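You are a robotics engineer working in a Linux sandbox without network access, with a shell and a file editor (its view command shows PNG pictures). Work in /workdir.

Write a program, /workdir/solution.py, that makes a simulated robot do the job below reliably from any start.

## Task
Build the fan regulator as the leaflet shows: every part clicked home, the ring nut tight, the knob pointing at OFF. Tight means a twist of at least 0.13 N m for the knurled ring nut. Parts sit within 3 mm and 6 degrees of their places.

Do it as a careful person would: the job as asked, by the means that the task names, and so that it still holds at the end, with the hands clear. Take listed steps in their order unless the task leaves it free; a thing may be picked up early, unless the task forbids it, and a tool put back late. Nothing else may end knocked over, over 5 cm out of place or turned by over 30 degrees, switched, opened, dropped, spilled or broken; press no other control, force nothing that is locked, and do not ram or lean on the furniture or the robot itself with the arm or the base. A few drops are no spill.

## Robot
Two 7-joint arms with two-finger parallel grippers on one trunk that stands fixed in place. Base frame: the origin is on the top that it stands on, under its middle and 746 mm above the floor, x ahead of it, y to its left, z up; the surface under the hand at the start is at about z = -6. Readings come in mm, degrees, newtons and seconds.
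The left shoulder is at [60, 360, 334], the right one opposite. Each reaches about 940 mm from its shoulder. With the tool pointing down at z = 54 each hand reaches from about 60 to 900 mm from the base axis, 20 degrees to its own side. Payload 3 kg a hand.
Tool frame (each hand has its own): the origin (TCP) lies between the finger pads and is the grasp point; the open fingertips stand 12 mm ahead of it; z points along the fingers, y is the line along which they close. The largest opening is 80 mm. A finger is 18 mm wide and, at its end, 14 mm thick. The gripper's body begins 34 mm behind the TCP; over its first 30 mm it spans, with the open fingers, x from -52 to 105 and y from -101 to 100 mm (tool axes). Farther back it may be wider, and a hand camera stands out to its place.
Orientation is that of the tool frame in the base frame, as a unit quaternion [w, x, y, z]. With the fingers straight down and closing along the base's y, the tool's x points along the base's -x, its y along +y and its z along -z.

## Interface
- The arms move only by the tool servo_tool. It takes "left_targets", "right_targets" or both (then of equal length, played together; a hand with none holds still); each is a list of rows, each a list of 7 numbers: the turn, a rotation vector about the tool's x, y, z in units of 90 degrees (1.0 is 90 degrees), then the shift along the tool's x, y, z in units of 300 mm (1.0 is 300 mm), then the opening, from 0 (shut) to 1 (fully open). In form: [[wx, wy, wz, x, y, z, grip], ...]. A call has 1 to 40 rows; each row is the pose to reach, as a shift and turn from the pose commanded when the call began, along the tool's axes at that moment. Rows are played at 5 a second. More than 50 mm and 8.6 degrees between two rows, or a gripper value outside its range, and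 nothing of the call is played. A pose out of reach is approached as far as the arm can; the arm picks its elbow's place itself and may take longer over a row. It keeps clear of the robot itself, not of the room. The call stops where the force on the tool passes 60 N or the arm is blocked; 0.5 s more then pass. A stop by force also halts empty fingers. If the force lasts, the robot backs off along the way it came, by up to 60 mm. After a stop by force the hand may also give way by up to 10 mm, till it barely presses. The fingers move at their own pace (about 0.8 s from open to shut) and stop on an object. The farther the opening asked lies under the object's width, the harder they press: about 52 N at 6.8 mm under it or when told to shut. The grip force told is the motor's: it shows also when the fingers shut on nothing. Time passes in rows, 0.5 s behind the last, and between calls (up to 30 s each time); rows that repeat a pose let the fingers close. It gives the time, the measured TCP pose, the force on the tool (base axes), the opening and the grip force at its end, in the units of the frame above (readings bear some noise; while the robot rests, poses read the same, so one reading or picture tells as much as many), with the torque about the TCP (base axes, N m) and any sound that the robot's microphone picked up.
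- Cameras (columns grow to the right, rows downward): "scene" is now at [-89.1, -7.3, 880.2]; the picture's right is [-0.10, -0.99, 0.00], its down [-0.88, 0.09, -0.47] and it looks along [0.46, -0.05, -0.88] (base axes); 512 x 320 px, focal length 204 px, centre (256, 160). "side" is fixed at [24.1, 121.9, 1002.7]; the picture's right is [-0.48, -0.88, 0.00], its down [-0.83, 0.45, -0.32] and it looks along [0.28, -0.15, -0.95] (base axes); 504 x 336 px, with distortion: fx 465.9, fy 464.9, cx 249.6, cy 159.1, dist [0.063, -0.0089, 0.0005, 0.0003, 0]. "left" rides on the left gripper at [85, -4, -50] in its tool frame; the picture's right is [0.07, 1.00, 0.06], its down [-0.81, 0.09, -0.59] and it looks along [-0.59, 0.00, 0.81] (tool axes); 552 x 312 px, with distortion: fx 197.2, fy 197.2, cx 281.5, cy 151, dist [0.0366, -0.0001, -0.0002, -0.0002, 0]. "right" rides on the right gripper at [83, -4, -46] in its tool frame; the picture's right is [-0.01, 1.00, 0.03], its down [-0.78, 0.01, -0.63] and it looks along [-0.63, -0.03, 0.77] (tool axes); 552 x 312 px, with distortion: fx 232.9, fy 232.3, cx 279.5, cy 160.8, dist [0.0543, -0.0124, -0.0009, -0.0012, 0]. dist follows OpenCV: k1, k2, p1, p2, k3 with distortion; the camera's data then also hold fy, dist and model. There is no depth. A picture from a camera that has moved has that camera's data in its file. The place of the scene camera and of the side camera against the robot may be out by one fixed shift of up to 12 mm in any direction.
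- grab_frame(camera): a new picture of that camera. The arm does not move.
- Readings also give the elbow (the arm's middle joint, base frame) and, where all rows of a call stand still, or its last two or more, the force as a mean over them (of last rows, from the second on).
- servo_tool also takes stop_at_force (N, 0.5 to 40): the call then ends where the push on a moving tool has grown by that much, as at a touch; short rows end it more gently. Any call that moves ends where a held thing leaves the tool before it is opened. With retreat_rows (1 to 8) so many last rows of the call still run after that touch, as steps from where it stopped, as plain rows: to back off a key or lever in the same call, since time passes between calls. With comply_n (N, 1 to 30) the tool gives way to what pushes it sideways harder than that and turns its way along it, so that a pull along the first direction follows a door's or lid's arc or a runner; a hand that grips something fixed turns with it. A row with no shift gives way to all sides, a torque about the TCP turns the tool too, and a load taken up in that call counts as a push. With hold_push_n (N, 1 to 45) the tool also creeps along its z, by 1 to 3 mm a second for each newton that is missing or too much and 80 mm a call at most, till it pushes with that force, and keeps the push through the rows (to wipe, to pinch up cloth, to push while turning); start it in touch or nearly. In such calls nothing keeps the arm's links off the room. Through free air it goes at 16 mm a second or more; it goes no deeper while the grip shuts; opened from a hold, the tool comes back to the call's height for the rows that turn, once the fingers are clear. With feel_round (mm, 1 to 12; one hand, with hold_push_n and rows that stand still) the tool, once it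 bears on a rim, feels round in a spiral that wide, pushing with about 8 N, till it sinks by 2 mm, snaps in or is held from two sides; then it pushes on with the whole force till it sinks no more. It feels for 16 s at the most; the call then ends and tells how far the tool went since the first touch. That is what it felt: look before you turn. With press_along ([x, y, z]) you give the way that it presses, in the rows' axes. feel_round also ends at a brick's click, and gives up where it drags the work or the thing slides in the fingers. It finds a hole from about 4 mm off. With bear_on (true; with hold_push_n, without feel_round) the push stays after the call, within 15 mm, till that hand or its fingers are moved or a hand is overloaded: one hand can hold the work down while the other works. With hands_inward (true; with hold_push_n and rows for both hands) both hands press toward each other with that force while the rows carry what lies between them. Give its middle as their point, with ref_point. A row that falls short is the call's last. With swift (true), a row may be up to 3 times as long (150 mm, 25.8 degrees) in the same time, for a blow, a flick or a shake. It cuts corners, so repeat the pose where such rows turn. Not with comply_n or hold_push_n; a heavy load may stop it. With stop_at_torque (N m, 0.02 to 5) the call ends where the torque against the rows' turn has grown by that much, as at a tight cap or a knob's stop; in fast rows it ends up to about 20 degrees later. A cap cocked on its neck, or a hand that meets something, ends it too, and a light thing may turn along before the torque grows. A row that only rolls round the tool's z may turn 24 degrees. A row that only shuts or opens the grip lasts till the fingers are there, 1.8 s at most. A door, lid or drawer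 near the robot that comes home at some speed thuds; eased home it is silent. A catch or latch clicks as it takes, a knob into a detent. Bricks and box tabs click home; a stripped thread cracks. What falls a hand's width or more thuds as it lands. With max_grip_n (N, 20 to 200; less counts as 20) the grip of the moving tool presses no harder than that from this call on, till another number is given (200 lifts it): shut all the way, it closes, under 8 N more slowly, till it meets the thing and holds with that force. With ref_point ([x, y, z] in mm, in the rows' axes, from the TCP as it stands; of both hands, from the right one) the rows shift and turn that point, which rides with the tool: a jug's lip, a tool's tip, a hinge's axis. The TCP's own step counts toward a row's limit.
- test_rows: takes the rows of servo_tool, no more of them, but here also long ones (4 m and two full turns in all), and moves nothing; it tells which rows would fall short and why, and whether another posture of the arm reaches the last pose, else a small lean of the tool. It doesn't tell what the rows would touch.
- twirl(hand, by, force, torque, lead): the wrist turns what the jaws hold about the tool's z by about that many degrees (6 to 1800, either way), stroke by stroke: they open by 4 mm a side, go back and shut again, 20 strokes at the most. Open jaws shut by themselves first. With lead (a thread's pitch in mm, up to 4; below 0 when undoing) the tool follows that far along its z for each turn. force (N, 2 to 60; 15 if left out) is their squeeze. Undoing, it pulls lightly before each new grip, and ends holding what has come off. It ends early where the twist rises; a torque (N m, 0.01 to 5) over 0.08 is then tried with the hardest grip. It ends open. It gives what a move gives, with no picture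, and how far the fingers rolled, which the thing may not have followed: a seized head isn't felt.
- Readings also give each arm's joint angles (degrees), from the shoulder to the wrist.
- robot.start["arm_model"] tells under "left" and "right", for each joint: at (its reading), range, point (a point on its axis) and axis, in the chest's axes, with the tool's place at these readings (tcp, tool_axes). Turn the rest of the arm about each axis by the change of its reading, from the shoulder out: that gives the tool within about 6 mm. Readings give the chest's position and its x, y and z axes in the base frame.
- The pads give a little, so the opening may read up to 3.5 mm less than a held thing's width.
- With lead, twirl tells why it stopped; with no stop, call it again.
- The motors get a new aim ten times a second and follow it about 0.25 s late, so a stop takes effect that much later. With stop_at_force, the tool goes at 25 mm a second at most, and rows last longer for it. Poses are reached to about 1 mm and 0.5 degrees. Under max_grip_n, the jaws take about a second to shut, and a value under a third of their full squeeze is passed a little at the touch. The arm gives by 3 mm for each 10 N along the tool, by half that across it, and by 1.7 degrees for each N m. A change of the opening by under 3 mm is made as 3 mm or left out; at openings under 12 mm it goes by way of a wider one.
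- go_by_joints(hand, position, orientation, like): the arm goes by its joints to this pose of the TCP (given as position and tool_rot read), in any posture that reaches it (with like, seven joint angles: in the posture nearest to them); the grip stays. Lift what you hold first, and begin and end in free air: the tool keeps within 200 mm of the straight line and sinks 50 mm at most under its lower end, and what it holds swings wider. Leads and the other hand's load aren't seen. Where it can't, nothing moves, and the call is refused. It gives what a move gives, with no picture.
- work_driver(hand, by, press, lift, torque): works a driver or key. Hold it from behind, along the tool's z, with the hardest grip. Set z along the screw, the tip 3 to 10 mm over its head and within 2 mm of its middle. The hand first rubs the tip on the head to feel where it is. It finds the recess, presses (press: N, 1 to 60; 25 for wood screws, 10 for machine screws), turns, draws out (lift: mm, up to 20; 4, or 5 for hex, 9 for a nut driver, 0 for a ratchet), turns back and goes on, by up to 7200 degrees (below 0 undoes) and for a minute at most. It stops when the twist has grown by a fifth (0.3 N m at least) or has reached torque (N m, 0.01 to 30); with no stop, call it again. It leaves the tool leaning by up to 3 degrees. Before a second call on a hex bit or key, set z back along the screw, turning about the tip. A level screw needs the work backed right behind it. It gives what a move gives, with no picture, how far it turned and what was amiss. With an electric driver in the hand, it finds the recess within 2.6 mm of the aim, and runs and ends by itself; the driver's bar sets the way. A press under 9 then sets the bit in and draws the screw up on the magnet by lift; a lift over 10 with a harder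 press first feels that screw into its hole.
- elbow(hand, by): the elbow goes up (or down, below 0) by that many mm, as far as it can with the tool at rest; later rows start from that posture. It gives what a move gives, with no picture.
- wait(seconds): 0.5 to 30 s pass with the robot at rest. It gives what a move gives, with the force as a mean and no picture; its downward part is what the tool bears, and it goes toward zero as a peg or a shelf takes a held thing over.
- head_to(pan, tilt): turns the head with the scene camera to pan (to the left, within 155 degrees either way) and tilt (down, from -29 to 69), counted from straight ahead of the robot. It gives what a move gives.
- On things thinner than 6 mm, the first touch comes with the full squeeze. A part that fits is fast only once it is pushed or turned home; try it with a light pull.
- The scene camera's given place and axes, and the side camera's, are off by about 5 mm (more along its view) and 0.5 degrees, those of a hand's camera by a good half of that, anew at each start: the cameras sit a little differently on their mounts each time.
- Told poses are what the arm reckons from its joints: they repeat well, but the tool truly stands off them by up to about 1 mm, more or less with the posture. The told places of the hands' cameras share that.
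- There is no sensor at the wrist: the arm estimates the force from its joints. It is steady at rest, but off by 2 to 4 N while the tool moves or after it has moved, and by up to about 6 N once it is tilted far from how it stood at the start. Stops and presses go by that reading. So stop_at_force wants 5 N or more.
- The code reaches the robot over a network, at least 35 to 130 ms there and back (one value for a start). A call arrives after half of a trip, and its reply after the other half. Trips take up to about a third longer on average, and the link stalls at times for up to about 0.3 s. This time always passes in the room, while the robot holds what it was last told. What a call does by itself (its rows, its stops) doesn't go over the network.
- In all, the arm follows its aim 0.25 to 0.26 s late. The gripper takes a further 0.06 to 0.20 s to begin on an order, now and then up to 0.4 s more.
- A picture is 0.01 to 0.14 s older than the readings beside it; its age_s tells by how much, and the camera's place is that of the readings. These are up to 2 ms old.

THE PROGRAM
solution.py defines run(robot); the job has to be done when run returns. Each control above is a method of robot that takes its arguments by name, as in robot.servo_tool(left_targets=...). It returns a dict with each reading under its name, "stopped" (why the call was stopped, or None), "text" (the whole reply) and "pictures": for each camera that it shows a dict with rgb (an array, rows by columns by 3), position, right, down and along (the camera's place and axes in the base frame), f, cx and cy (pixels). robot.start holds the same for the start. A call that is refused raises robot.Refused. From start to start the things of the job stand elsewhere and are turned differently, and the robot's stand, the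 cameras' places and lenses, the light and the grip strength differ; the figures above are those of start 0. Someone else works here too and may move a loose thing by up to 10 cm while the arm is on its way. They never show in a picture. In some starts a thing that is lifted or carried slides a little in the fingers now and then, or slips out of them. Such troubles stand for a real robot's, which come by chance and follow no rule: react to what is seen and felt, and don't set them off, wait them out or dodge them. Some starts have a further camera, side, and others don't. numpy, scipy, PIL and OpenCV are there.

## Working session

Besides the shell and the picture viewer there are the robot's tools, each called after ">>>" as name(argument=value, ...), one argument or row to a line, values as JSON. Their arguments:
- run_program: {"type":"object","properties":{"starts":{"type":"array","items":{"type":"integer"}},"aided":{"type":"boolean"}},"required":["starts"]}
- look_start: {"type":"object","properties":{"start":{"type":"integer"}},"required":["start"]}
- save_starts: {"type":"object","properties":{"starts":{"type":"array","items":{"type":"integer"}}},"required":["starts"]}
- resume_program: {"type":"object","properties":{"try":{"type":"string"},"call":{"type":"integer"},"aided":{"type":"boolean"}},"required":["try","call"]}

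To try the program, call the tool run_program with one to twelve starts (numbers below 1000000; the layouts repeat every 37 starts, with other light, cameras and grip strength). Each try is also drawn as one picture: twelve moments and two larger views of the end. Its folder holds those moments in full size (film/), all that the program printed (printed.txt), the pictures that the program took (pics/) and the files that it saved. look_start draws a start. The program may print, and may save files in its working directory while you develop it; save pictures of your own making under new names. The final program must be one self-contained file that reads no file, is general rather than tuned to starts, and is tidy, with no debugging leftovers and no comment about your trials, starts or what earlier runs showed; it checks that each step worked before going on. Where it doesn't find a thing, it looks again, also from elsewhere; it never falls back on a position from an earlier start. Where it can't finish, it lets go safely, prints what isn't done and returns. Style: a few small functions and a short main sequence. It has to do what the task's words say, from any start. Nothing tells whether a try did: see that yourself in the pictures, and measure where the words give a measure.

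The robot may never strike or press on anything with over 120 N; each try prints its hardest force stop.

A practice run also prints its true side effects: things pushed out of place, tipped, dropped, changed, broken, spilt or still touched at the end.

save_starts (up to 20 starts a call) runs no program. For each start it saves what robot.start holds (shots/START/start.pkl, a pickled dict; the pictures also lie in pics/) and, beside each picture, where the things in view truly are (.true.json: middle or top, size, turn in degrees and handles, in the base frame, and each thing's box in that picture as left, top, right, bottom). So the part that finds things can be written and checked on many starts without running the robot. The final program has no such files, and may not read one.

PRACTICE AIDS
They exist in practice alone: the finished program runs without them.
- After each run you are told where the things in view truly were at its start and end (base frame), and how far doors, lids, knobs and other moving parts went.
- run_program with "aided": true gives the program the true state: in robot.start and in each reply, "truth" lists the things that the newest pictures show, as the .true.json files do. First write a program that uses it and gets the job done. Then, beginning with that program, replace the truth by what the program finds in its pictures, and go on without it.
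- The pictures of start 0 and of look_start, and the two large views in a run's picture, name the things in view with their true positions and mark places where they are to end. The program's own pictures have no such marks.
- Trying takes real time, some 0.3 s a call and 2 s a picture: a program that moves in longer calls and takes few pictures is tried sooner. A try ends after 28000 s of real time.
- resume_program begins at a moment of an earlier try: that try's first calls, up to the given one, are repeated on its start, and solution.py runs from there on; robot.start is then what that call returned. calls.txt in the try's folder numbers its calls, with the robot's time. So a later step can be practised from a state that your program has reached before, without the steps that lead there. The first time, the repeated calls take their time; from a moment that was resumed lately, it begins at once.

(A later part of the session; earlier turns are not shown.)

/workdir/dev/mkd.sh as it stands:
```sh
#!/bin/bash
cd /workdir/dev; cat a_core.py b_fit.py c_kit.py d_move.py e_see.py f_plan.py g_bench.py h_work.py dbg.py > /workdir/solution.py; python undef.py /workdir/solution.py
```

```bash
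cd /workdir/dev && cat e_see.py f_plan.py
```

```text
# ---------------------------------------------------------------- finding things by colour

def tones(view):
    """Per pixel: red against green, yellow against blue, and lightness, all as logarithms."""
    logs = np.log(cv2.GaussianBlur(view.rgb, (0, 0), 0.8) + 10)
    return logs @ np.array([[1, -1, 0], [0.5, 0.5, -1], [1 / 3] * 3], np.float32).T


def has_colour(tone, colour):
    hue, spread, palest, deepest, darkest, lightest = colour
    depth = np.hypot(tone[..., 0], tone[..., 1])
    return ((abs(wrap(bearing(tone.T).T - hue)) <= spread) & (depth >= palest) & (depth < deepest)
            & (tone[..., 2] > darkest) & (tone[..., 2] < lightest))


def strangeness(tone, usual):
    """How many standard deviations each pixel is from most of the usual ones."""
    middle, spread = np.median(usual, 0), np.diag([0.03, 0.05, 0.3]) ** 2
    for _ in range(3):
        off = usual - middle
        off = off[np.sum(off @ inv(spread) * off, 1) < 9]
        spread = off.T @ off / (len(off) + 1) + np.diag([0.012, 0.018, 0.15]) ** 2
    return norm((tone - middle) @ np.linalg.cholesky(inv(spread)).astype(np.float32), axis=-1)


class Sight:
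    """A view, with how much each pixel stands out from the mat or the table behind it."""

    def __init__(self, view, nest, clutter):
        self.view, self.tone, self.maps = view, tones(view), {}
        size, eye = view.rgb.shape[1::-1], view.camera[:3, 3]
        pixels = np.stack(np.meshgrid(*[np.arange(1, n, 3) for n in size]), -1)
        top, ground = (view.on_plane(pixels, nest.outer(depth * Z)[2]) for depth in (-0.2, -12))

        def region(flags):
            return cv2.resize(flags.reshape(pixels.shape[:2]).astype(np.uint8), size)

        mat, slab = nest.like(MAT).distance(top) < 0, nest.like(MAT).hides(eye, ground, 0)
        busy = np.any([thing.hides(eye, ground, 3) for thing in clutter], 0)
        hand = np.any([finger.hides(eye, ground) for finger in fingers(view.tool, view.width)], 0)
        self.seen, self.standout = 1 - region(hand), 1 - 0.3 * region(busy).astype(np.float32)
        level = np.median(self.tone[::4, ::4, 2])
        for surface in (mat, slab & ~mat, ~slab):
            area = region(surface & ~busy & ~hand)
            usual = self.tone[area > 0]
            if len(usual) > 300:
                near = cv2.dilate(area, np.ones((7, 7))) > 0
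                odd = strangeness(self.tone[near], usual[::len(usual) // 3000 + 1])
                self.standout[near] = np.clip((odd - 2.5) / 2, 0, self.standout[near])
        self.standout = cv2.dilate(cv2.erode(self.standout, np.ones((5, 5))), np.ones((3, 3)))
        self.tone[..., 2] -= level

    def evidence(self, colour, points):
        """From 1 where the picture shows a thing of this colour at a point to -1 where not; 0 where it can't tell."""
        if colour not in self.maps:
            votes = (2 * has_colour(self.tone, colour) * self.standout - 1) * self.seen
            if colour is BRASS:
                votes[(votes < 0) & has_colour(self.tone, GLARE) & (self.standout > 0.9)] = 0
            self.maps[colour] = np.pad(votes[1:-1, 1:-1], 1).astype(np.float32)
        return sample(self.maps[colour], self.view.project(points))


CELL = 3.0
GROUND = np.stack(np.meshgrid(np.arange(30, 620, CELL), np.arange(-600, 680, CELL), [0]), -1)[:, :, 0]


def coolness(views, points):
    """How much bluer than wood the points look in the views; zero where they aren't seen."""
    total, count = 0, 0.1
    for view in views:
        seen = in_sight(view, points.reshape(-1, 3)).reshape(points.shape[:-1])
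        total, count = total + seen * sample(0.3 - tones(view)[..., :2].sum(-1), view.project(points)), count + seen
    return total / count


def find_mat(views):
    """The mat, as the bluest rectangle of its size in the views, and how well its edges fit."""
    ground, options = cv2.blur(coolness(views, GROUND), (11, 11)), []
    for yaw in range(-120, -59, 2):
        corners = apply(turn(yaw * Z), 0.96 * MAT.corners[0][:4])[:, :2] / CELL + 125
        rectangle = cv2.fillConvexPoly(np.zeros((251, 251)), np.round(corners).astype(np.int32), 1)
        score = cv2.filter2D(ground, -1, rectangle, borderType=cv2.BORDER_CONSTANT)
        options.append((score.max(), shift(GROUND.reshape(-1, 3)[score.argmax()]) @ turn(yaw * Z)))
    return fit(Thing(MAT, best(options), 0.96), views, [20, 20, 20, 0, 0, 3, 0.05], (16, 8, 4, 4, 3))


def find_leaflet(views, nest):
    """The leaflet, as the sheet that leans behind the mat, and how well its edges fit."""
    guesses = [Thing(LEAFLET, nest.frame(x, 162, -7) @ turn(LEAFLET_LEAN * X)) for x in range(-160, 161, 4)]
    feet = np.array([guess.outer(np.mgrid[-210:211:4, 8:40:4, :1].T.reshape(-1, 3)) for guess in guesses])
    return fit(guesses[coolness(views, feet).sum(1).argmax()], views, [10, 10, 0, 0, 0, 4], (12, 6, 3, 2))


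def likely_places(part, sights, bench):
    """Scores and places of the patches that have the part's colour and size."""
    places = GROUND + (cv2.dilate(bench.floor(GROUND), np.ones((3, 3)))[..., None] + 0.8 * part.size.min()) * Z
    votes = np.array([sight.evidence(part.colours[0], places) for sight in sights])
    shown = np.maximum(votes, 0).sum(0) / (np.sum(votes != 0, 0) + 0.3)
    radius = np.sqrt(np.prod(np.sort(part.size)[1:]) / np.pi) / CELL
    score = cv2.GaussianBlur(shown, (0, 0), 0.6 * radius) - cv2.GaussianBlur(shown, (0, 0), 1.5 * radius)
    peaks = (score == cv2.dilate(score, np.ones((9, 9)))) & (score > 0.12)
    return zip(score[peaks], places[peaks])


CUBE = np.vstack([np.roll([[side, a, b] for a in np.linspace(-5, 5, 6) / 6 for b in np.linspace(-5, 5, 6) / 6], k, 1)
                  for side in (1, -1) for k in range(3)])


def patches(part):
    """For each coloured solid of the part: its colour, points over its surface, and their areas as vectors."""
    for colour, corners, (normals, offsets) in zip(part.colours, part.shape.corners, part.shape.hulls):
        middle, half = corners.mean(0), np.ptp(corners, axis=0) / 2
        planes = normals / (offsets - normals @ middle)[:, None]
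        depths = CUBE * half @ planes.T
        reach = 1 / depths.max(1, keepdims=True)
        yield colour, middle + CUBE * half * reach, planes[depths.argmax(1)] * reach ** 3 * half.prod() / 9


def covered(part, sights, bench, turns, places):
    """Rests the part at these turns and places; tells the areas of its colour that it then covers, less all others."""
    def outer(points):
        return places[:, None] + (points - part.middle) * bench.nest.scale @ turns.transpose(0, 2, 1)

    rim = outer(np.vstack([*part.shape.corners, part.shape.edges[::len(part.shape.edges) // (50 if part.small else 150), :3]]))
    places[:, 2] += (bench.floor(rim) - rim[..., 2]).max(1)
    total = 0
    for (colour, points, areas), sight in itertools.product(patches(part), sights):
        facing = np.maximum((unit(sight.view.camera[:3, 3] - places)[:, None] @ turns)[:, 0] @ areas.T, 0)
        total += np.sum(facing * sight.evidence(colour, outer(points)), 1)
    return total


def likely_poses(part, sights, bench, place, flat, random):
    """Different poses near the place that match the part's colour best, lying flat or leaning anyhow."""
    tips = [0, 90 * X, 90 * Y][:(2 if part.round else 3) if part.small else 1]
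    turns = np.array([(turn(yaw * Z) @ turn(tip + (not flat) * random.normal(0, 25 if part.small else 5, 3)))[:3, :3]
                      for tip in tips for yaw in range(0, 360, 40)])
    seeds, places = np.arange(len(turns)), np.tile(place, (len(turns), 1))
    for stride in 0.75 ** np.arange(10):
        steps = stride * random.normal(size=(len(seeds), 9, 6)) * (np.arange(9) > 0)[:, None]
        spins = Rotation.from_rotvec(steps[..., 3:].reshape(-1, 3) * [not flat, not flat, 1] * 0.3).as_matrix()
        turns = spins @ np.repeat(turns, 9, 0)
        places = (places[:, None] + steps[..., :3] * (3 + part.size.max() / 8)).reshape(-1, 3)
        scores = covered(part, sights, bench, turns, places)
        winners = 9 * seeds + scores.reshape(-1, 9).argmax(1)
        turns, places, scores = turns[winners], places[winners], scores[winners]
    things = []
    for seed in np.argsort(-scores):
        pose = shift(places[seed])
        pose[:3, :3] = turns[seed]
        thing = Thing(part.shape, pose @ shift(-part.middle * bench.nest.scale), bench.nest.scale)
        if scores[seed] > 0.75 * scores.max() and all(other.distance(thing.corners()).max() > 2 for other in things):
            thing.score = scores[seed]  # DEBUG
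            things.append(thing)
    return things[:4]


MARK = np.array(list(itertools.product([1], np.linspace(-1, 1, 9), np.linspace(-1, 1, 15))))


def the_right_way_round(part, thing, views, others):
    """The part turned so that its marks lie where the pictures show them, or else where none can see them."""
    if not len(part.marks):
        return thing
    poses, score = thing.pose @ np.diag([thing.scale] * 3 + [1]) @ part.turns, 0
    for mark, view in itertools.product(part.marks, views):
        points = (MARK @ mark) @ poses[:, :3, :3].transpose(0, 2, 1) + poses[:, None, :3, 3]
        middles, normals = points.mean(1), unit(poses[:, :3, :3] @ np.cross(*mark[1:]))
        facing = np.sum(unit(view.camera[:3, 3] - middles) * normals, 1) * in_sight(view, middles, others)
        colours = sample(view.rgb, view.project(points)) + 10
        plain = np.median(colours, 1, keepdims=True)
        contrast = np.average(norm(colours - plain, axis=2) / norm(plain, axis=2), 1, np.exp(-4 * MARK[:, 1] ** 2))
        score += np.clip(facing - 0.2, 0, 0.4) * (contrast - 0.1)
    the_right_way_round.debug = score  # DEBUG
    pose = poses[score.argmax()]
    pose[:3, :3] /= thing.scale
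    return thing.at(pose)


def levelled(part, thing):
    """The part lying flat on its nearest face, and how far it had to tip for that."""
    axes = thing.pose[:3, 2 if part.round else 0:3].T
    tip, middle = swing(best((axis[2], axis) for axis in [*axes, *-axes]), Z), thing.outer(part.middle)
    return thing.at(shift(middle) @ turn(tip) @ shift(-middle) @ thing.pose), norm(tip)


def refined(part, thing, views, others):
    """The part fitted to its edges from a near guess, and how well it fits; lying flat counts for a little."""
    for reaches in ((4, 3, 2), (2, 2)):
        thing, quality = fit(the_right_way_round(part, thing, views, others), views, [3, 3, 1, 8, 8, 10], reaches, others)
    flat, tip = levelled(part, thing)
    flat, flat_quality = fit(flat, views, [2, 2, 1, 0, 0, 5], (3, 2, 1.5), others) if tip < 12 else (None, -1)
    return (flat, flat_quality) if flat_quality > quality - (0.15 if tip < 6.5 else 0.06) else (thing, quality - 0.06)


def measure(part, sights, bench, place, rounds=4):
    """The part as it lies near the place, and how well it fits there."""
    sights = [sight for sight in sights if in_sight(sight.view, np.array([place]))[0]]
    views, random, options = [sight.view for sight in sights], np.random.default_rng(0), [(None, 0)]
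    seat = bench.seated(part)
    for count in range(rounds * bool(sights)):
        guesses = likely_poses(part, sights, bench, place, count == 0, random)
        if count == 0 and norm((place - seat.position)[:2]) < 20:
            guesses += [seat.at(seat.frame(height * Z)) for height in (1, 5, 9)]
        options += [refined(part, guess, views, bench.screens(part)) for guess in guesses]
        if max(quality for _, quality in options) > 0.75 - 0.1 * count:
            break
    measure.debug = options  # DEBUG
    return max(options, key=lambda option: option[1])


def agreement(part, thing, sights, others=()):
    """From 1 where the pictures show the part's colour all over it to -1 where they show none of it."""
    _, points, _ = next(patches(part))
    points = thing.outer(0.8 * points + 0.2 * part.middle)
    votes = np.array([sight.evidence(part.colours[0], points) * in_sight(sight.view, points, others) for sight in sights])
    return votes.sum() / max(np.count_nonzero(votes), len(points) / 2)


def plausibility(part, place, bench):
    """One for a place on or beside the mat; less far from it, over another thing, or where a close look failed."""
    beyond = bench.nest.like(MAT).distance(place) - 75
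    others = bench.lying(part) + ([] if part in bench.handled else bench.built())
    over = any(thing.hides(place + 99 * Z, np.array([place - 99 * Z]))[0] for thing in others)
    doubts = sum(doubted is part and norm(place - there) < 20 for doubted, there in bench.doubts)
    return np.exp(-max(beyond, 0) / 50) * 0.3 ** over * 0.5 ** doubts


def search(part, sights, bench):
    """The likeliest of the things that look like the part in the pictures, or None."""
    places = [(score * plausibility(part, place, bench), place) for score, place in likely_places(part, sights, bench)]
    options = [(0.02, None)]
    for _, place in sorted(places, key=lambda pair: -pair[0])[:4]:
        thing, quality = measure(part, sights, bench, place, rounds=2)
        if thing:
            options.append((quality * agreement(part, thing, sights, bench.screens(part))
                            * plausibility(part, thing.outer(part.middle), bench), thing))
    search.debug = options  # DEBUG
    return best(options)


# ---------------------------------------------------------------- planning grasps

TILT_RANGE = (-25, 50)
PAD = np.array(list(itertools.product(np.arange(-8.5, 9), [0], np.arange(-5.5, 12))))
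PAD_SHIFTS = np.array(sorted(itertools.product(np.arange(-16, 16.1, 0.4), [0], np.arange(-30, 4, 0.4)), key=norm))

# Held is the part's pose in the shut hand, tilt that of the hand as it sets the part down.
Grasp = collections.namedtuple("Grasp", "cost pose opening held width tilt final")
Move = collections.namedtuple("Move", "arm grasp target")


def closing_lines(part, thing):
    """The roughly level lines along which the jaws can close on the part."""
    x, y, z = thing.pose[:3, :3].T
    lines = [x, y, z]
    if part.round:
        level = unit(np.cross(z, Z)) if abs(z[2]) < 0.97 else x
        lines = [apply(turn(angle * z), level) for angle in range(0, 180, 15)] + [z]
    return [sign * line for line in lines for sign in (1, -1) if abs(line[2]) < 0.6]


def turnings(part, thing, hand):
    """The faces that this hand can bring uppermost, each with the tilt at which it then sets the part down."""
    closing, axis = hand[:3, 1], thing.pose[:3, 2]
    first = axis if abs(closing @ axis) < 0.5 else unit(Z - closing[2] * closing) if part.round else thing.pose[:3, 0]
    for quarter in range(4):
        face = apply(turn(90 * quarter * closing), first)
        wanted = bearing([-face @ hand[:3, 2], face @ hand[:3, 0]])
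        if abs(wanted - np.clip(wanted, *TILT_RANGE)) < 16 and (face @ axis > axis[2] + 0.1 or face[2] > 0.7):
            yield face, np.clip(wanted, *TILT_RANGE)


def grasp_on(part, thing, hand, aim, margins):
    """The hand's pose with the pads as near the aim as the fingertips' margins allow, and the area that they hold."""
    corners = thing.outer(part.shape.corners[0])
    places, allowed = aim + (PAD_SHIFTS - 3 * Z) @ hand[:3, :3].T, True
    for up, margin in margins:
        allowed &= places @ up - abs(up @ hand[:3, :3]) @ [9, 0, 12] >= (corners @ up).min() + margin
    pose = placed(hand, places[allowed.argmax()])
    pad = apply(pose, PAD + (np.ptp(corners @ hand[:3, 1]) / 2 - 0.7) * Y)
    return pose, np.sum(thing.distance(pad) < 0) * allowed.any()


def square_grasps(part, thing, offsets=(0,)):
    """Ways to hold the part squarely; those that stand it up cost less, and those that can seat it least."""
    corners, (_, lengthwise, axis) = thing.outer(part.shape.corners[0]), thing.pose[:3, :3].T
    for closing, tilt in itertools.product(closing_lines(part, thing), (0, 15, -15, 32, *TILT_RANGE)):
        level = hand_pose([0, 0, 0], bearing(closing) - 90)
        hand = turn(swing(level[:3, 1], closing)) @ level @ turn(tilt * Y)
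        length, width, height = np.ptp(corners @ np.c_[level[:3, 0], closing, Z], axis=0)
        ready = (axis[2] > 0.99 and abs(tilt) < (40 if part in (BOARD, DIAL) else 6)
                 and (abs(closing @ lengthwise) > 0.99 or part.round or part is DIAL))
        for (face, end_tilt), final, rise, offset in itertools.product(
                turnings(part, thing, hand), {False, ready}, {0, 3, 6, max(height - 7, 0)}, offsets):
            margins = [(Z, min(0.8, part.free) + rise), (-(hand @ turn(-end_tilt * Y))[:3, 2], part.free if final else 0.8)]
            pose, area = grasp_on(part, thing, hand, thing.outer(part.middle) + offset * length * level[:3, 0], margins)
            if area >= 22 and width < 72:
                cost = abs(tilt) / 60 + 20 / area + rise / 10 + 3 * abs(offset) + abs(closing[2]) - 4 * (face @ axis + final)
                yield Grasp(cost, pose, min(width + 16, 80), inv(pose) @ thing.pose, width, end_tilt, final)


def easy_grasps(part, thing):
    for grasp in square_grasps(part, thing):
        yield from (grasp, grasp._replace(cost=grasp.cost + 0.3, opening=grasp.width + 8))


def awkward_grasps(part, thing):
    """Ways to get the part out of a corner: the jaws come off its middle or askew, and square it as they shut."""
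    corners, middle = thing.outer(part.shape.corners[0]), thing.outer(part.middle)
    yaws = [0] if part.round and abs(thing.pose[2, 2]) > 0.97 else (0, 15, -15, 30, -30, 45)
    rolls = (0, 10, -10, 18, -18) if np.ptp(corners[:, 2]) > 20 else [0]
    for grasp in square_grasps(part, thing, (0, 0.13, -0.13, 0.26, -0.26)):
        carried_level = abs(angle_between(grasp.pose[:3, 2], -Z) - abs(grasp.tilt)) < 8 and not grasp.final
        for yaw, roll in itertools.product(yaws, rolls) if carried_level else [(0, 0)]:
            pose = shift(middle) @ turn(yaw * Z) @ turn(roll * grasp.pose[:3, 0]) @ shift(-middle) @ grasp.pose
            span = np.ptp(corners @ pose[:3, 1])
            for aside, room in [(0, 14), (0, 7)] + [(side * aside, 7) for aside in (12, 25) for side in (1, -1)]:
                if span + room + 2 * abs(aside) <= 81:
                    yield grasp._replace(cost=grasp.cost + abs(yaw) / 60 + abs(roll) / 20 + abs(aside) / 25 + 4 / room,
                                         pose=pose @ shift(aside * Y), opening=min(span + room + 2 * abs(aside), 80))


def effort(arm, pose, opening, obstacles):
    """The arm's strain in lowering the hand to the pose; infinite where the hand doesn't fit there."""
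    points = hand_points(arm, pose, opening)
    points[(points - pose[:3, 3]) @ pose[:3, 2] > 0, 2] += 2.3  # The fingertips may come near the ground.
    if not is_clear(points, obstacles, 2.5):
        return np.inf
    return max(arm.strain(pose), arm.strain(shift(60 * Z) @ pose))


def stages(bench, part, arm):
    """Free places on the mat, the roomiest and handiest first."""
    radius = norm(part.shape.high - part.shape.low) / 2
    spots = bench.nest.outer(np.mgrid[-280:281:20, radius - 120:100 - radius:15, :1].T.reshape(-1, 3))
    room = np.min([thing.distance(spots + 5 * Z) for thing in bench.standing()], 0) - radius
    score = np.minimum(room, 50) - norm(spots[:, :2] - [330, 60 * arm.sign], axis=1) / 10
    for _ in range(6):
        spot = spots[score.argmax()]
        score[norm(spots - spot, axis=1) < 50] = -np.inf
        yield spot


def set_downs(bench, part, grasp, arm):
    """Efforts and poses in which this grasp can set the part down so that the hand can take it further."""
    others = bench.obstacles(without=part)
    for spot, yaw in itertools.product(stages(bench, part, arm), range(0, 360, 30)):
        there = bench.loose[part].at(hand_pose(spot, yaw, grasp.tilt) @ grasp.held)
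        there = there.at(shift(spot - [*there.outer(part.middle)[:2], there.corners()[:, 2].min()]) @ there.pose)
        strain, (x, _, z) = effort(arm, there.pose @ inv(grasp.held), grasp.width + 20, others), there.pose[:3, :3].T
        if strain < 0.6 and is_clear(there.outer(part.shape.edges[:, :3]), bench.standing(part), 6) and any(
                all(effort(arm, hand_pose(spot + off, bearing(way), tilt), part.size[1] + 16, others) < 0.6
                    for off in ring(outline(16, 16), 16))
                for way, tilt in ([(x, 0), (-x, 0)] if abs(z[2]) > 0.7 else zip((-z, z), TILT_RANGE))):
            yield strain, there.pose


def seats(bench, part, grasp, arm):
    """Efforts and poses in which this grasp can seat the part. The nut goes on with the wrist straight."""
    seat = bench.seated(part).pose
    if part is NUT:
        seat = seat @ turn((bearing(seat[:3, 3] - arm.shoulder) - bearing(-(seat @ inv(grasp.held))[:3, 0])) * Z)
    others = bench.obstacles(without=part)[:-len(bench.built())]
    for spin in part.ways_round:
        yield (10 if part is NUT else 3) * effort(arm, seat @ spin @ inv(grasp.held), grasp.width + 8, others), seat @ spin


def reluctance(bench, arm, pose):
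    """What it costs to change arms, and to come in a way that didn't work out before."""
    if any(move.arm is arm and are_near(move.grasp.pose, pose, 2, 4) for move in bench.out_of_reach):
        return np.inf
    tried = [move.grasp.pose for move in bench.mishaps + bench.out_of_reach
             if move.arm is arm and are_near(move.grasp.pose, pose, 25, 181)]
    return 0.5 * (arm is not bench.active) + sum(
        are_near(old, pose, 15, 12) + 0.7 * (angle_between(old[:3, 2], pose[:3, 2]) < 8) for old in tried)


def best_move(bench, part, grasps):
    """The best of the grasps' ways to bring the part a step nearer to its seat, or None."""
    choice, least, served, obstacles = None, np.inf, set(), bench.obstacles()
    for grasp, arm in itertools.product(sorted(grasps(part, bench.loose[part]), key=lambda g: g.cost), bench.arms):
        kind = arm, grasp.pose[:3, :3].tobytes(), grasp.tilt, grasp.final
        if kind in served or grasp.cost > least:
            continue
        cost = grasp.cost + effort(arm, grasp.pose, grasp.opening, obstacles)
        cost += reluctance(bench, arm, grasp.pose) if cost < least else 0
        if cost < least:
            served.add(kind)
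            for strain, target in itertools.islice((seats if grasp.final else set_downs)(bench, part, grasp, arm), 2):
                if cost + strain < least:
                    choice, least = Move(arm, grasp, target), cost + strain
    return choice


def drags(bench, part):
    """Ways to drag the part into the open: room to spare, arm, pose with the shut fingertips on the part, shift."""
    def room(points):
        return min(other.distance(points).min() for other in bench.standing(part))

    thing, others = bench.loose[part], bench.obstacles(without=part)
    rim = thing.outer(part.shape.edges[::3, :3]) + 2 * Z
    ways = [way for way in ring(circle(90), 0) if is_clear(np.vstack([rim + k * way / 4 for k in (1, 2, 3, 4)]), others, 0)]
    ways = sorted(ways, key=lambda way: -room(rim + way) - 0.02 * way @ np.mean(ways, 0))
    top = np.r_[thing.outer(part.middle)[:2], thing.outer(part.shape.corners[0])[:, 2].max()]
    for way, arm, yaw, tilt in itertools.product(ways[:1], bench.arms, range(0, 360, 10), (20, 35, 48, 56)):
        pose = hand_pose(top, yaw, tilt) @ shift(9, 0, -12)
        strain = max(effort(arm, there, 0, others) for there in (pose, shift(way) @ pose))
        if strain < np.inf:
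            yield min(room(hand_points(arm, pose, 0)), 30) - 10 * strain, arm, pose, way
```

```bash
cd /workdir/dev && cat g_bench.py
```

```text
# ---------------------------------------------------------------- the bench

class Bench:
    """What is known of the things on the table. One arm works at a time, by its own measure of the nest."""

    def __init__(self, robot):
        self.sounds = []  # What was heard since work on the present part began.
        self.arms = [Arm(robot, side, self.sounds) for side in ("right", "left")]
        self.active, self.leaflet, self.stand = self.arms[0], None, Thing(STAND, np.eye(4))
        self.nests, self.loose, self.handled, self.fitted, self.walls = {}, {}, set(), [], []
        self.survey_offsets = itertools.cycle(np.array([(0, 0, 0), (25, 60, 25), (10, -60, 50)]))
        self.mishaps, self.out_of_reach = [], []  # Moves that didn't work out, and that an arm couldn't follow.
        self.doubts = []  # Parts and places where a close look didn't find them.

    @property
    def nest(self):
        return self.nests[self.active]

    @property
    def clicked(self):
        return self.sounds.count("snap") > self.sounds.count("pop")

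    def seated(self, part):
        return Thing(part.shape, self.nest.frame(part.seat), self.nest.scale)

    def built(self):
        return [self.nest] + [self.seated(part) for part in self.fitted]

    def lying(self, without=None):
        return [thing for part, thing in self.loose.items() if part is not without]

    def screens(self, part=None):
        """The things that may hide a part."""
        return [self.nest.like(MAT), *self.built(), *self.lying(part)]

    def standing(self, without=None):
        """Everything that stands on the table or the mat."""
        return [self.nest.like(RESTS), self.stand, self.leaflet.like(LEAFLET_ROOM), *self.lying(without), *self.built()]

    def obstacles(self, without=None):
        return [self.nest.like(TABLE), self.nest.like(MAT), *self.walls, *self.standing(without)]

    def floor(self, points):
        """The height of the table, the mat or what is built on it, under each point."""
        heights = height_map(self.nest, tuple(self.fitted))
        cells = np.clip(np.round(self.nest.inner(points)[..., :2] + 600).astype(int), 0, 1199)
        return self.nest.position[2] + self.nest.scale * heights[cells[..., 1], cells[..., 0]]

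    def ceiling(self, point):
        """The height above which the hand and its load pass over everything near the point."""
        near = self.built() if norm(self.nest.inner(point)[:2]) < 65 else []
        return max(thing.corners()[:, 2].max() for thing in [self.nest.like(HEADROOM), *near]) + 11

    def above(self, arm, pose):
        return shift((self.ceiling(pose[:3, 3]) - swept_points(arm, pose)[:, 2].min()) * Z) @ pose

    def airspace(self):
        return [self.nest.like(HEADROOM), *self.obstacles()] if self.leaflet else []

    def use(self, arm):
        if arm is not self.active or abs(arm.joints[2]) > 60:
            park(self, self.active)
        self.active = arm

    def go(self, arm, pose, onward=()):
        self.use(arm)
        return travel(self, arm, pose, onward)

    def go_above(self, arm, pose, opening):
        """Takes the hand to above the pose, if it can go down to it from there."""
        arm.opening = opening
        return self.go(arm, self.above(arm, pose), [pose])

    def sights(self, views):
        clutter = [self.leaflet, self.stand, self.stand.like(PLATES), *self.built()]
        return [Sight(view, self.nests[view.arm], clutter) for view in views]


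@functools.lru_cache(maxsize=1)
def height_map(nest, fitted):
    """Heights over the nest's frame, a cell to the millimetre."""
    solids = [MAT.corners[0] * [0.997, 0.992, 1], *RESTS.corners, *NEST.corners]
    solids += [part.shape.corners[0] + part.seat for part in fitted]
    heights = np.full((1200, 1200), -12.0)
    for corners in sorted(solids, key=lambda corners: corners[-1, 2]):
        cv2.fillConvexPoly(heights, np.round(corners[:len(corners) // 2, :2] + 600).astype(np.int32), corners[-1, 2])
    return heights


def survey(bench):
    """Pictures of the whole table from both hands; each survey takes them from other places."""
    views, offset = [], next(bench.survey_offsets)
    for arm in sorted(bench.arms, key=lambda arm: arm is not bench.active):
        arm.opening = 80
        for x, y, tilt in [(390, 370, 20), (285, 370, 42), (245, 120, 35), (390, 120, 20)]:
            if bench.go(arm, hand_pose(offset + [x, 40 + y * arm.sign, 290], 0, tilt) @ shift(-arm.mount[:3, 3])):
                views.append(arm.look())
    return views


def calibrate(bench, arm, views):
    """Measures the nest, the kit's scale and how the arm's camera truly sits on its hand."""
    bench.use(arm)
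    nest, views = bench.nest, [view for view in views if view.arm is arm]
    for side in (1, -1):
        for yaw in (60, -90):
            heading = bearing(nest.position - arm.shoulder) + side * arm.sign * yaw
            if bench.go(arm, hand_pose(nest.position, heading, 35) @ shift(-88 * Z)):
                views.append(arm.look())
        views += look_around(bench, [arm], nest.outer(12 * Z), 4)
        arm.mount = arm.told_mount
        found, quality = fit(nest, views, [5, 5, 5, 0, 0, 2, 0.03, 5, 3, 5, 0.4, 0.4, 0.4], (16, 8, 5, 3, 2, 1.5, 1.5))
        log("calibrated", arm.side, len(views), "q%.2f" % quality, found.position, round(found.scale, 3), arm.mount[:3, 3] - arm.told_mount[:3, 3], TRUTH and brief(TRUTH.get("regulator base")))  # DEBUG
        if quality > 0.42:
            bench.nests[arm] = found
            return
    raise Failed("the regulator's base was not found")


def find_bench(bench):
    """Finds the mat, the leaflet and the nest; gives the pictures of the table."""
    for _ in range(3):
        views = survey(bench)
        mat, mat_quality = find_mat(views)
        leaflet, leaflet_quality = find_leaflet(views, mat.like(NEST))
        log("mat q%.2f" % mat_quality, mat.position, "leaflet q%.2f" % leaflet_quality, leaflet.outer([0, 193, 0]), TRUTH and brief(TRUTH.get("fan regulator leaflet")))  # DEBUG
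        if min(mat_quality, leaflet_quality) > 0.2:
            bench.nests, bench.leaflet = dict.fromkeys(bench.arms, mat.like(NEST)), leaflet
            bench.walls = [Thing(WALLS, mat.pose)]
            for arm in sorted(bench.arms, key=lambda arm: arm is not bench.active):
                calibrate(bench, arm, views)
            bench.leaflet, _ = find_leaflet(views, bench.nest)
            log("leaflet", bench.leaflet.outer([0, 193, 0]))  # DEBUG
            return views
    raise Failed("the kit's mat and leaflet were not found")


def take_stock(bench, views):
    """Notes roughly where each loose part lies, the large ones first so that they aren't taken for small ones."""
    sights, bench.loose = bench.sights(views), {}
    for part in sorted(set(PARTS) - set(bench.fitted), key=lambda part: -part.size.prod()):
        thing = search(part, sights, bench)
        if thing:
            bench.loose[part] = thing
        log(" stock", part.name, [round(float(o[0]), 2) for o in search.debug[1:]], versus(part, thing))  # DEBUG
```

```bash
cd /workdir/dev && cat h_work.py dbg.py
```

```text
# ---------------------------------------------------------------- picking up and setting down

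def recognise(bench, part, views, place):
    """Measures the part near the place and notes it there if it fits well enough; tells whether it does."""
    sights = bench.sights(views)
    thing, quality = measure(part, sights, bench, place)
    log(" locate", [s.view.arm.side[0] + str(s.view.index) for s in sights][::2], "q%.2f a%.2f" % (quality, agreement(part, thing, sights, bench.screens(part)) if thing else 0), versus(part, thing))  # DEBUG
    least = max(0.36 - 0.04 * sum(doubted is part for doubted, _ in bench.doubts), 0.2)
    least += np.clip(bench.nest.like(MAT).distance(place) - 90, 0, 30) / 120
    if part is TERMINAL and bench.nest.distance(place) < 20:  # It has the board's colour.
        least = 0.5
    if quality < least or agreement(part, thing, sights, bench.screens(part)) < -0.2:
        return False
    if part is NUT and thing.pose[2, 2] < 0:
        thing = thing.at(thing.frame(2 * part.middle) @ FLIPS[1])
    rim = thing.outer(part.shape.edges[:, :3])
    gap = (rim[:, 2] - bench.floor(rim)).min()
    bench.loose[part] = thing.at(shift(-gap * Z) @ thing.pose) if abs(gap) < 2.5 else thing
    return True


def locate(bench, part):
    """Measures the part from close by, if it can with the arm that is likely to take it."""
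    place, rough = bench.loose[part].outer(part.middle), best_move(bench, part, easy_grasps)
    bench.use(rough.arm if rough else bench.active)
    if not recognise(bench, part, look_around(bench, bench.arms, place), place):
        bench.doubts.append((part, place))
        raise Failed(f"the {part.name} is not where it seemed to be")


def look_again(bench, part):
    """Looks for a part that was lost: in its seat if it may have dropped there, then all over the table."""
    seat = bench.seated(part).outer(part.middle)
    views = look_around(bench, [bench.active], seat)
    follow_nest(bench, views)
    if not (part in bench.handled and recognise(bench, part, views, seat)):
        take_stock(bench, views + survey(bench))
    if part not in bench.loose:
        raise Failed(f"the {part.name} is not in sight")


def lower(arm, pose, tolerance):
    """Moves straight to the pose and stops at a touch, which may come early by the tolerance."""
    if not arm.move(pose, 8, stop_at_force=8) and arm.is_at(pose, 4, 4):
        arm.settle(pose)
    if not arm.is_at(pose, tolerance, 4):
        log("   lower stopped", arm.position - pose[:3, 3], arm.force, arm.reply["stopped"], arm.look().index)  # DEBUG
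        raise Failed("the hand met something on its way down")


def rise(bench, arm):
    arm.move(raised(arm.pose, bench.above(arm, arm.pose)[2, 3]), 15)


def check_grip(arm, grasp):
    if not -4.5 < arm.width - grasp.width < (2 if grasp.final else 12):
        raise Failed(f"the hand holds {arm.width:.0f} mm instead of {grasp.width:.0f} mm")


def reach_for(bench, part):
    """Brings a hand over the part for the best move that its arm can follow; gives that move, or None."""
    bench.out_of_reach.clear()
    for _ in range(15):
        move = best_move(bench, part, easy_grasps) or best_move(bench, part, awkward_grasps)
        if not move or bench.go_above(move.arm, move.grasp.pose, move.grasp.opening):
            return move
        bench.out_of_reach.append(move)
    return None


def drag(bench, part):
    """Draws a part that the jaws can't get round into the open."""
    for _, arm, pose, way in sorted(drags(bench, part), key=lambda option: -option[0])[:15]:
        if bench.go_above(arm, pose, 0):
            lower(arm, shift(5 * Z) @ pose, 6)
            arm.move(shift(-5 * Z) @ pose, 2.5, stop_at_force=6)
            log(" DRAG", arm.side, way, arm.position - pose[:3, 3], arm.force, arm.look().index)  # DEBUG
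            arm.move(shift(-1.5 * Z) @ arm.pose)
            arm.move(shift(way) @ arm.pose, 5, stop_at_force=20)
            log("  dragged", arm.position - pose[:3, 3], arm.force, arm.look().index, brief(tru(part)))  # DEBUG
            bench.loose[part] = bench.loose[part].at(shift(way) @ bench.loose[part].pose)
            return rise(bench, arm)
    raise Failed(f"no way to take the {part.name} was found")


def pick_up(bench, part, arm, grasp):
    lower(arm, grasp.pose, 3)
    arm.set_opening(0)
    bench.handled.add(part)
    held = inv(arm.pose) @ grasp.pose @ grasp.held
    arm.load = bench.loose[part].at(placed(grasp.held, [held[0, 3], grasp.held[1, 3], held[2, 3]]))
    log(" picked", arm.side, "tilt %.0f->%.0f cost %.1f" % (angle_between(arm.pose[:3, 2], -Z), grasp.tilt, grasp.cost), "FINAL" * int(grasp.final), "w %.1f/%.1f" % (arm.width, grasp.width), "t%d" % arm.reply["t"], "call", arm.robot.n)  # DEBUG
    check_grip(arm, grasp)


def let_go(bench, arm):
    arm.set_opening(arm.width + 9)
    arm.load = None
    rise(bench, arm)


def carry(bench, arm, poses):
    """Lifts the load and takes it to above the first of the hand's poses that it can reach; gives that pose."""
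    rise(bench, arm)
    for pose in itertools.islice(poses, 12):
        if bench.go_above(arm, pose, arm.opening):
            return pose
    raise Failed("the part can't be carried there")


def put_down(bench, part, arm, poses):
    """Sets the held part down with the hand at one of these poses, or as near it as the part lets it come."""
    pose = carry(bench, arm, poses)
    lower(arm, pose, 14)
    bench.loose[part] = arm.load.at(arm.pose @ arm.load.pose)
    if norm(arm.position - pose[:3, 3]) > 1 or arm.width < 3: log("  put down", arm.position - pose[:3, 3], arm.force, arm.width)  # DEBUG
    let_go(bench, arm)


def stage(bench, part, move):
    """Sets the held part down in the open, turned as the move has it."""
    targets = itertools.chain([move.target], (pose for _, pose in set_downs(bench, part, move.grasp, move.arm)))
    put_down(bench, part, move.arm, (target @ inv(move.arm.load.pose) for target in targets))


def recover(bench, part, move):
    """Empties the hand after a mishap: the part goes back where it lay, or else down where it is."""
    arm = bench.active
    try:
        arm.set_opening(arm.opening)
        if arm.load and arm.width > 3 and not bench.clicked and not arm.is_at(move.grasp.pose, 5, 181):
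            put_down(bench, part, arm, [move.grasp.pose])
    except Failed:
        arm.move(shift((bench.floor(arm.position) - arm.position[2]) * Z) @ arm.pose, 8, stop_at_force=8)
    if arm.load:
        let_go(bench, arm)
    rise(bench, arm)


# ---------------------------------------------------------------- seating

# Where a part is offered, from the middle of its seat outward, till it goes in.
OFFERS = np.vstack([np.zeros((2, 2)), circle(2.2)[[0, 6, 2, 8, 4, 10]], np.zeros(2), circle(4.4)])


def refit(thing, views, slack, others=()):
    """The thing fitted where it should be, or farther off if it fits clearly better there; and how well."""
    near, far = (fit(thing, views, slack, (*first, 3, 2, 1.5, 1.5), others) for first in [(), (14, 7)])
    refit.debug = "q%.2f/%.2f" % (near[1], far[1])  # DEBUG
    return far if far[1] > near[1] + 0.1 else near


def follow_load(arm, part, view):
    """Measures how far the part has slid down in the fingers."""
    in_hand = copy.copy(view)
    in_hand.tool = np.eye(4)
    load, quality = refit(arm.load, [in_hand], [0.3, 0.1, 3, 0.3, 3, 4] if part is KNOB else [0.1, 0.1, 3, 0.2, 0.3, 0.2])
    log("  load", view.index, refit.debug, load.outer(part.middle) - arm.load.outer(part.middle), rotvec_of(load.pose @ inv(arm.load.pose)).round(1), versus(part, load.at(view.tool @ load.pose)))  # DEBUG
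    if quality < 0.3:
        raise Failed(f"the {part.name} has slipped")
    arm.load = load


def follow_nest(bench, views, least=0.0):
    """Corrects the nest's place by the largest part on it, if that has moved by at least so much."""
    if not views:
        return
    hosts = [bench.seated(part) for part in (COVER, BOARD) if part in bench.fitted] + [bench.nest]
    host, load = hosts[0], bench.active.load
    others = [thing for thing in bench.built() if thing.corners()[:, 2].max() > host.corners()[:, 2].max()]
    found, quality = refit(host, views, [3, 3, 1, 0, 0, 1], others + ([load.at(views[0].tool @ load.pose)] if load else []))
    found = placed(found.pose, [*found.position[:2], host.position[2]])
    log("  host", len(views), refit.debug, (found[:2, 3] - host.position[:2]).round(1), rotvec_of(found @ inv(host.pose))[2:].round(1))  # DEBUG
    if quality > 0.45 and not are_near(found, host.pose, least, least):
        bench.nests = {arm: nest.at(found @ inv(host.pose) @ nest.pose) for arm, nest in bench.nests.items()}


def insert(bench, part, move):
    """Lowers the part into its seat, or the nut to just over its thread.

    Where the part lands on the rim, it is lifted and offered a little aside.
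    """
    def hand(*offset):
        return bench.nest.pose @ shift(*offset) @ seat @ inv(arm.load.pose)

    arm, seat, height, rim = move.arm, inv(bench.nest.pose) @ move.target, part.lead, 3.8
    carry(bench, arm, [hand(0, 0, 0)])
    check_grip(arm, move.grasp)
    view = arm.look()
    follow_load(arm, part, view)
    follow_nest(bench, [view], least=1.5)
    for x, y in OFFERS:
        lower(arm, hand(x, y, height), 4)
        arm.move(hand(x, y, 13.5 if part is NUT else -8), 2.5, stop_at_force=6)
        check_grip(arm, move.grasp)
        height = arm.position[2] - hand(0, 0, 0)[2, 3]
        log("  touch", (inv(bench.nest.pose) @ arm.pose @ arm.load.pose - seat)[:3, 3].round(1), arm.force, *bench.sounds, arm.look().index, versus(part, bench.seated(part)))  # DEBUG
        if bench.clicked or height < (16.5 if part is NUT else rim - 1.5):
            return
        arm.move(shift(3 * Z) @ arm.pose)
        rim, height = np.clip(height, rim, 5), height + 2.5
    raise Failed(f"the {part.name} does not go into its seat")


def press(arm, force):
    """Pushes down till something clicks or the force is reached, then eases off."""
    clicks = arm.sounds.count("snap")
    trace = []  # DEBUG
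    for _ in range(14):
        if arm.sounds.count("snap") > clicks or arm.force[2] > force or arm.move(shift(-2.5 * Z) @ arm.pose, 1.5):
            break
        trace.append("%.1f/%.0f" % (arm.position[2], arm.force[2]))  # DEBUG
    for _ in range(4):
        if arm.force[2] > 7:
            arm.move(shift(0.3 * (arm.force[2] - 3) * Z) @ arm.pose, 2)
    log("  press", *trace[:1], *trace[-2:], *arm.sounds or ["NO CLICK"])  # DEBUG


def press_with_fingertips(bench, part):
    """Presses on the part's top: on the switch by its shaft, on the board and the cover from beside the switch."""
    arm, top = bench.active, bench.seated(part).outer(part.shape.high[2] * Z if part is SWITCH else 2 * part.middle)
    arm.opening = 0 if part.small else 34
    log("  FINGERTIPS", part.name)  # DEBUG
    poses = [hand_pose(top, bearing(bench.nest.pose[:3, 0]) + yaw) for yaw in (0, 180)]
    pose = carry(bench, arm, sorted(poses, key=arm.strain))
    lower(arm, shift(20 * Z) @ pose, 3)
    arm.move(pose, 2.5, stop_at_force=6)
    press(arm, 52)
    rise(bench, arm)


def mend(bench):
    """After something was heard to pop loose, presses on each fitted part that can still be reached."""
    hidden = {COVER: set(PARTS[:PARTS.index(COVER)]) - {SWITCH}, DIAL: {COVER}, NUT: {NUT}, KNOB: {SWITCH}}
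    bench.sounds.clear()
    for part in bench.fitted:
        if not any(part in hidden.get(other, ()) for other in bench.fitted):
            press_with_fingertips(bench, part)


def screw_on(bench, arm):
    """Lets the nut settle on its thread and turns it down till it withstands about twice the twist asked for."""
    axis, lead, stops = arm.position.copy(), 1.5 * arm.load.scale, 0
    lowest = (bench.seated(NUT).pose @ inv(arm.load.pose))[2, 3] + 0.8
    axis[2] = min(axis[2], lowest + 8)
    for _ in range(20):
        arm.set_opening(NUT.size[0] + 10)
        pose, opening = hand_pose(axis, bearing(-arm.pose[:3, 0])), arm.opening
        if "pop" in bench.sounds:
            mend(bench)
            arm.opening = opening
            carry(bench, arm, [pose])
        arm.raise_elbow()
        lower(arm, pose, 5)
        reply = arm.call("twirl", hand=arm.side, by=300, force=30, torque=0.25, lead=lead)
        log("  twirl", reply.get("fingers rolled"), (reply["stopped"] or "")[-30:], arm.position - axis, arm.force, arm.joints[2], *arm.sounds, arm.look().index, brief(tru(NUT)))  # DEBUG
        stops = stops + 1 if "torque asked for" in (reply["stopped"] or "") else 0
        if stops > 1 and reply["fingers rolled"] < 90:
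            return True
        axis[2] = max(axis[2] - lead * reply.get("fingers rolled", 0) / 360, lowest)
    return False


def inspect(bench, part):
    """Measures the nest and the part on it from several sides; gives the part's pose against its seat."""
    views = look_around(bench, [bench.active], bench.seated(part).outer(2 * part.middle))
    if not views:
        raise Failed(f"the {part.name} can't be seen")
    if part not in (BOARD, COVER):
        follow_nest(bench, views)
    found, quality = refit(bench.loose[part], views, [1, 1, 3, 2, 2, 5], bench.built())
    if part is KNOB:
        found, quality = refined(part, found, views, bench.built())
    log("  inspect", views[0].index, refit.debug, (found.position - bench.seated(part).position).round(1), rotvec_of(inv(bench.nest.pose) @ found.pose).round(1), *bench.sounds, versus(part, found))  # DEBUG
    bench.loose[part] = found
    return views, quality


def sits_right(bench, part):
    """Whether the part was measured in its seat and pointing the right way."""
    off = inv(bench.seated(part).pose) @ bench.loose[part].pose
    yaw = 0 if part is NUT else min(abs(bearing((off @ spin)[:3, 0])) for spin in part.ways_round)
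    return norm(off[:3, 3]) < 2.5 and angle_between(off[:3, 2], Z) < 3.5 and yaw < 3


def confirm(bench, part, fast):
    """Looks whether the part is in its seat, presses it home if it isn't fast yet, and notes it as fitted."""
    views, quality = inspect(bench, part)
    seated = quality > 0.3 and sits_right(bench, part) or bench.clicked and part not in (DIAL, NUT, KNOB)
    if seated and not fast and part is not NUT:
        press_with_fingertips(bench, part)
        fast = "snap" in bench.sounds
    if seated and fast:
        del bench.loose[part]
        bench.fitted.append(part)
        if part in (BOARD, COVER):
            follow_nest(bench, views)
        if "pop" in bench.sounds:
            mend(bench)
    log("  FITTED" if part in bench.fitted else "  NOT FITTED", "seated" if seated else "UNSEATED")  # DEBUG


def mount(bench, part, move):
    """Seats the held part and makes it fast. A nut or knob that is on the shaft already is only turned."""
    arm = move.arm
    if part.round and norm(bench.nest.inner(bench.loose[part].position)[:2]) < 3:
        arm.play(arm.sweep(arm.pose, placed(move.target @ inv(arm.load.pose), arm.position)))
    else:
        insert(bench, part, move)
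    if part is NUT:
        fast = screw_on(bench, arm)
    else:
        press(arm, 0 if bench.clicked else 20 if part is DIAL else 46)
        fast = bench.clicked or part is DIAL
    bench.loose[part] = bench.seated(part)
    let_go(bench, arm)
    confirm(bench, part, fast)


# ---------------------------------------------------------------- the job

STEPS = 12  # How often a part may be taken up, to stand it up, to seat it or after a mishap.


def advance(bench, part):
    """Finds the part and takes it one step nearer to its seat."""
    move, lost = None, part not in bench.loose
    try:
        if lost:
            look_again(bench, part)
        locate(bench, part)
        if lost and part not in (DIAL, NUT) and sits_right(bench, part):
            confirm(bench, part, bench.clicked)
        elif move := reach_for(bench, part):
            pick_up(bench, part, move.arm, move.grasp)
            (mount if move.grasp.final else stage)(bench, part, move)
        else:
            drag(bench, part)
    except Failed as failure:
        print(f"Looking again: {failure}.")
        log(" FAILED", failure, "t%d" % bench.active.reply["t"], "call", bench.active.robot.n, *bench.sounds)  # DEBUG
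        recover(bench, part, move)
        bench.mishaps += [move] if move else []
        bench.loose.pop(part, None)


def build(bench):
    for arm in bench.arms:
        arm.move(placed(arm.pose, np.clip(arm.position, [0, -900, 300], [540, 900, 900])))
        park(bench, arm)
    take_stock(bench, find_bench(bench))
    for part in PARTS:
        TAG[0] = part.name; log(part.name, "t%d" % bench.active.reply["t"], "call", bench.active.robot.n)  # DEBUG
        bench.sounds.clear()
        for _ in range(STEPS):
            if part not in bench.fitted:
                advance(bench, part)
        if part not in bench.fitted and KEEP_GOING: log("GAVE UP", part.name); continue  # DEBUG
        if part not in bench.fitted:
            raise Failed(f"the {part.name} could not be fitted")


def run(robot):
    bench = Bench(robot)
    try:
        build(bench)
    except Failed as failure:
        print(f"Stopped: {failure}. Not fitted:", ", ".join(part.name for part in PARTS if part not in bench.fitted))
    with contextlib.suppress(Failed):
        park(bench, bench.active)


import pickle,time,traceback,os
np.set_printoptions(suppress=True,linewidth=200,precision=2)
LOG=[]; TAG=['']; TRUTH={}
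_logf=open('log.txt','w')
def log(*a): print(*a,file=_logf,flush=True)
def _look(arm):
    r=arm.robot.grab_frame(camera=arm.side); p=dict(r['pictures'][arm.side])
    if r.get('heard'): log('HEARD IN LOOK',r['heard'])
    v=View(p,camera_pose(p)@inv(arm.told_mount),arm); v.index=len(LOG); v.truth=r.get('truth')
    TRUTH.update({t['name']:t for t in v.truth or []})
    LOG.append(dict(tag=TAG[0],side=arm.side,pic=p,tool=v.tool,width=arm.width,told=arm.told_mount,mount=arm.mount,truth=r.get('truth'),q=arm.joints,t=arm.reply['t']))
    return v
Arm.look=_look
def dump(): pickle.dump(LOG,open('shots.pkl','wb'))
TNAME={'cover':'regulator cover','ring nut':'knurled ring nut','knob':'regulator knob'}
def tru(part): return TRUTH.get(TNAME.get(part.name,part.name))
def brief(t): return t and [t[k] for k in ('centre','yaw','tilt','foot_top_z')]
def versus(part,thing):
    t=tru(part)
    if not thing: return 'none'
    c=thing.outer(part.shape.high[2]/2*Z); tilt=angle_between(thing.pose[:3,2],Z)
    if not t: return '@%s tilt %.0f'%(c.round(1),tilt)
    return 'err %s tilt %.0f/%d'%((c-t['centre']).round(1),tilt,t['tilt'])+(' yaw %.0f'%wrap(bearing(thing.pose[:3,0])-t['yaw']) if tilt<10 else '')
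class Spy:
    def __init__(s,robot): s._r=robot; s.start=robot.start; s.Refused=robot.Refused; s.n=0; s.f=open('spy.txt','w')
    def __getattr__(s,name):
        def call(**kw):
            s.n+=1; r=getattr(s._r,name)(**kw)
            side=kw.get('hand') or ('left' if 'left_targets' in kw else 'right')
            if name not in ('grab_frame','test_rows'):
                extra={k:v for k,v in r.items() if not k.startswith(('left','right','chest','head')) and k not in ('text','pictures','truth','t','stopped')}
                print(s.n,'t%.0f'%r['t'],name,side[0],{k:(len(v) if 'targets' in k else v) for k,v in kw.items() if k!='hand'},*[r[side+k] for k in ('_position','_contact_force','_moment','_width','_grip_force')],np.round(r[side+'_joint angles']).astype(int).tolist(),r['stopped'] or '',extra or '',file=s.f,flush=True)
            return r
        return call
KEEP_GOING=True
run2=globals().get('run')
def run(robot):
    TRUTH.update({t['name']:t for t in robot.start.get('truth') or []}); t0=time.time()
    try: run2(Spy(robot))
    except Exception: log(traceback.format_exc()); print('EXC')
    finally: dump(); log('real %.0f cpu %.0f pics %d'%(time.time()-t0,time.process_time(),len(LOG)))
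```

```bash
cd /workdir/dev && ./mkd.sh; tail -5 ../solution.py; ls /workdir/runs | tail -4; df -h /workdir | tail -1; nproc
```

```text
unused __getattr__
unused os
def run(robot):
    TRUTH.update({t['name']:t for t in robot.start.get('truth') or []}); t0=time.time()
    try: run2(Spy(robot))
    except Exception: log(traceback.format_exc()); print('EXC')
    finally: dump(); log('real %.0f cpu %.0f pics %d'%(time.time()-t0,time.process_time(),len(LOG)))
037_start18
038_start45
038_start8
038_start82
/dev/vda        252G  6.4G   75G   8% /
2
```

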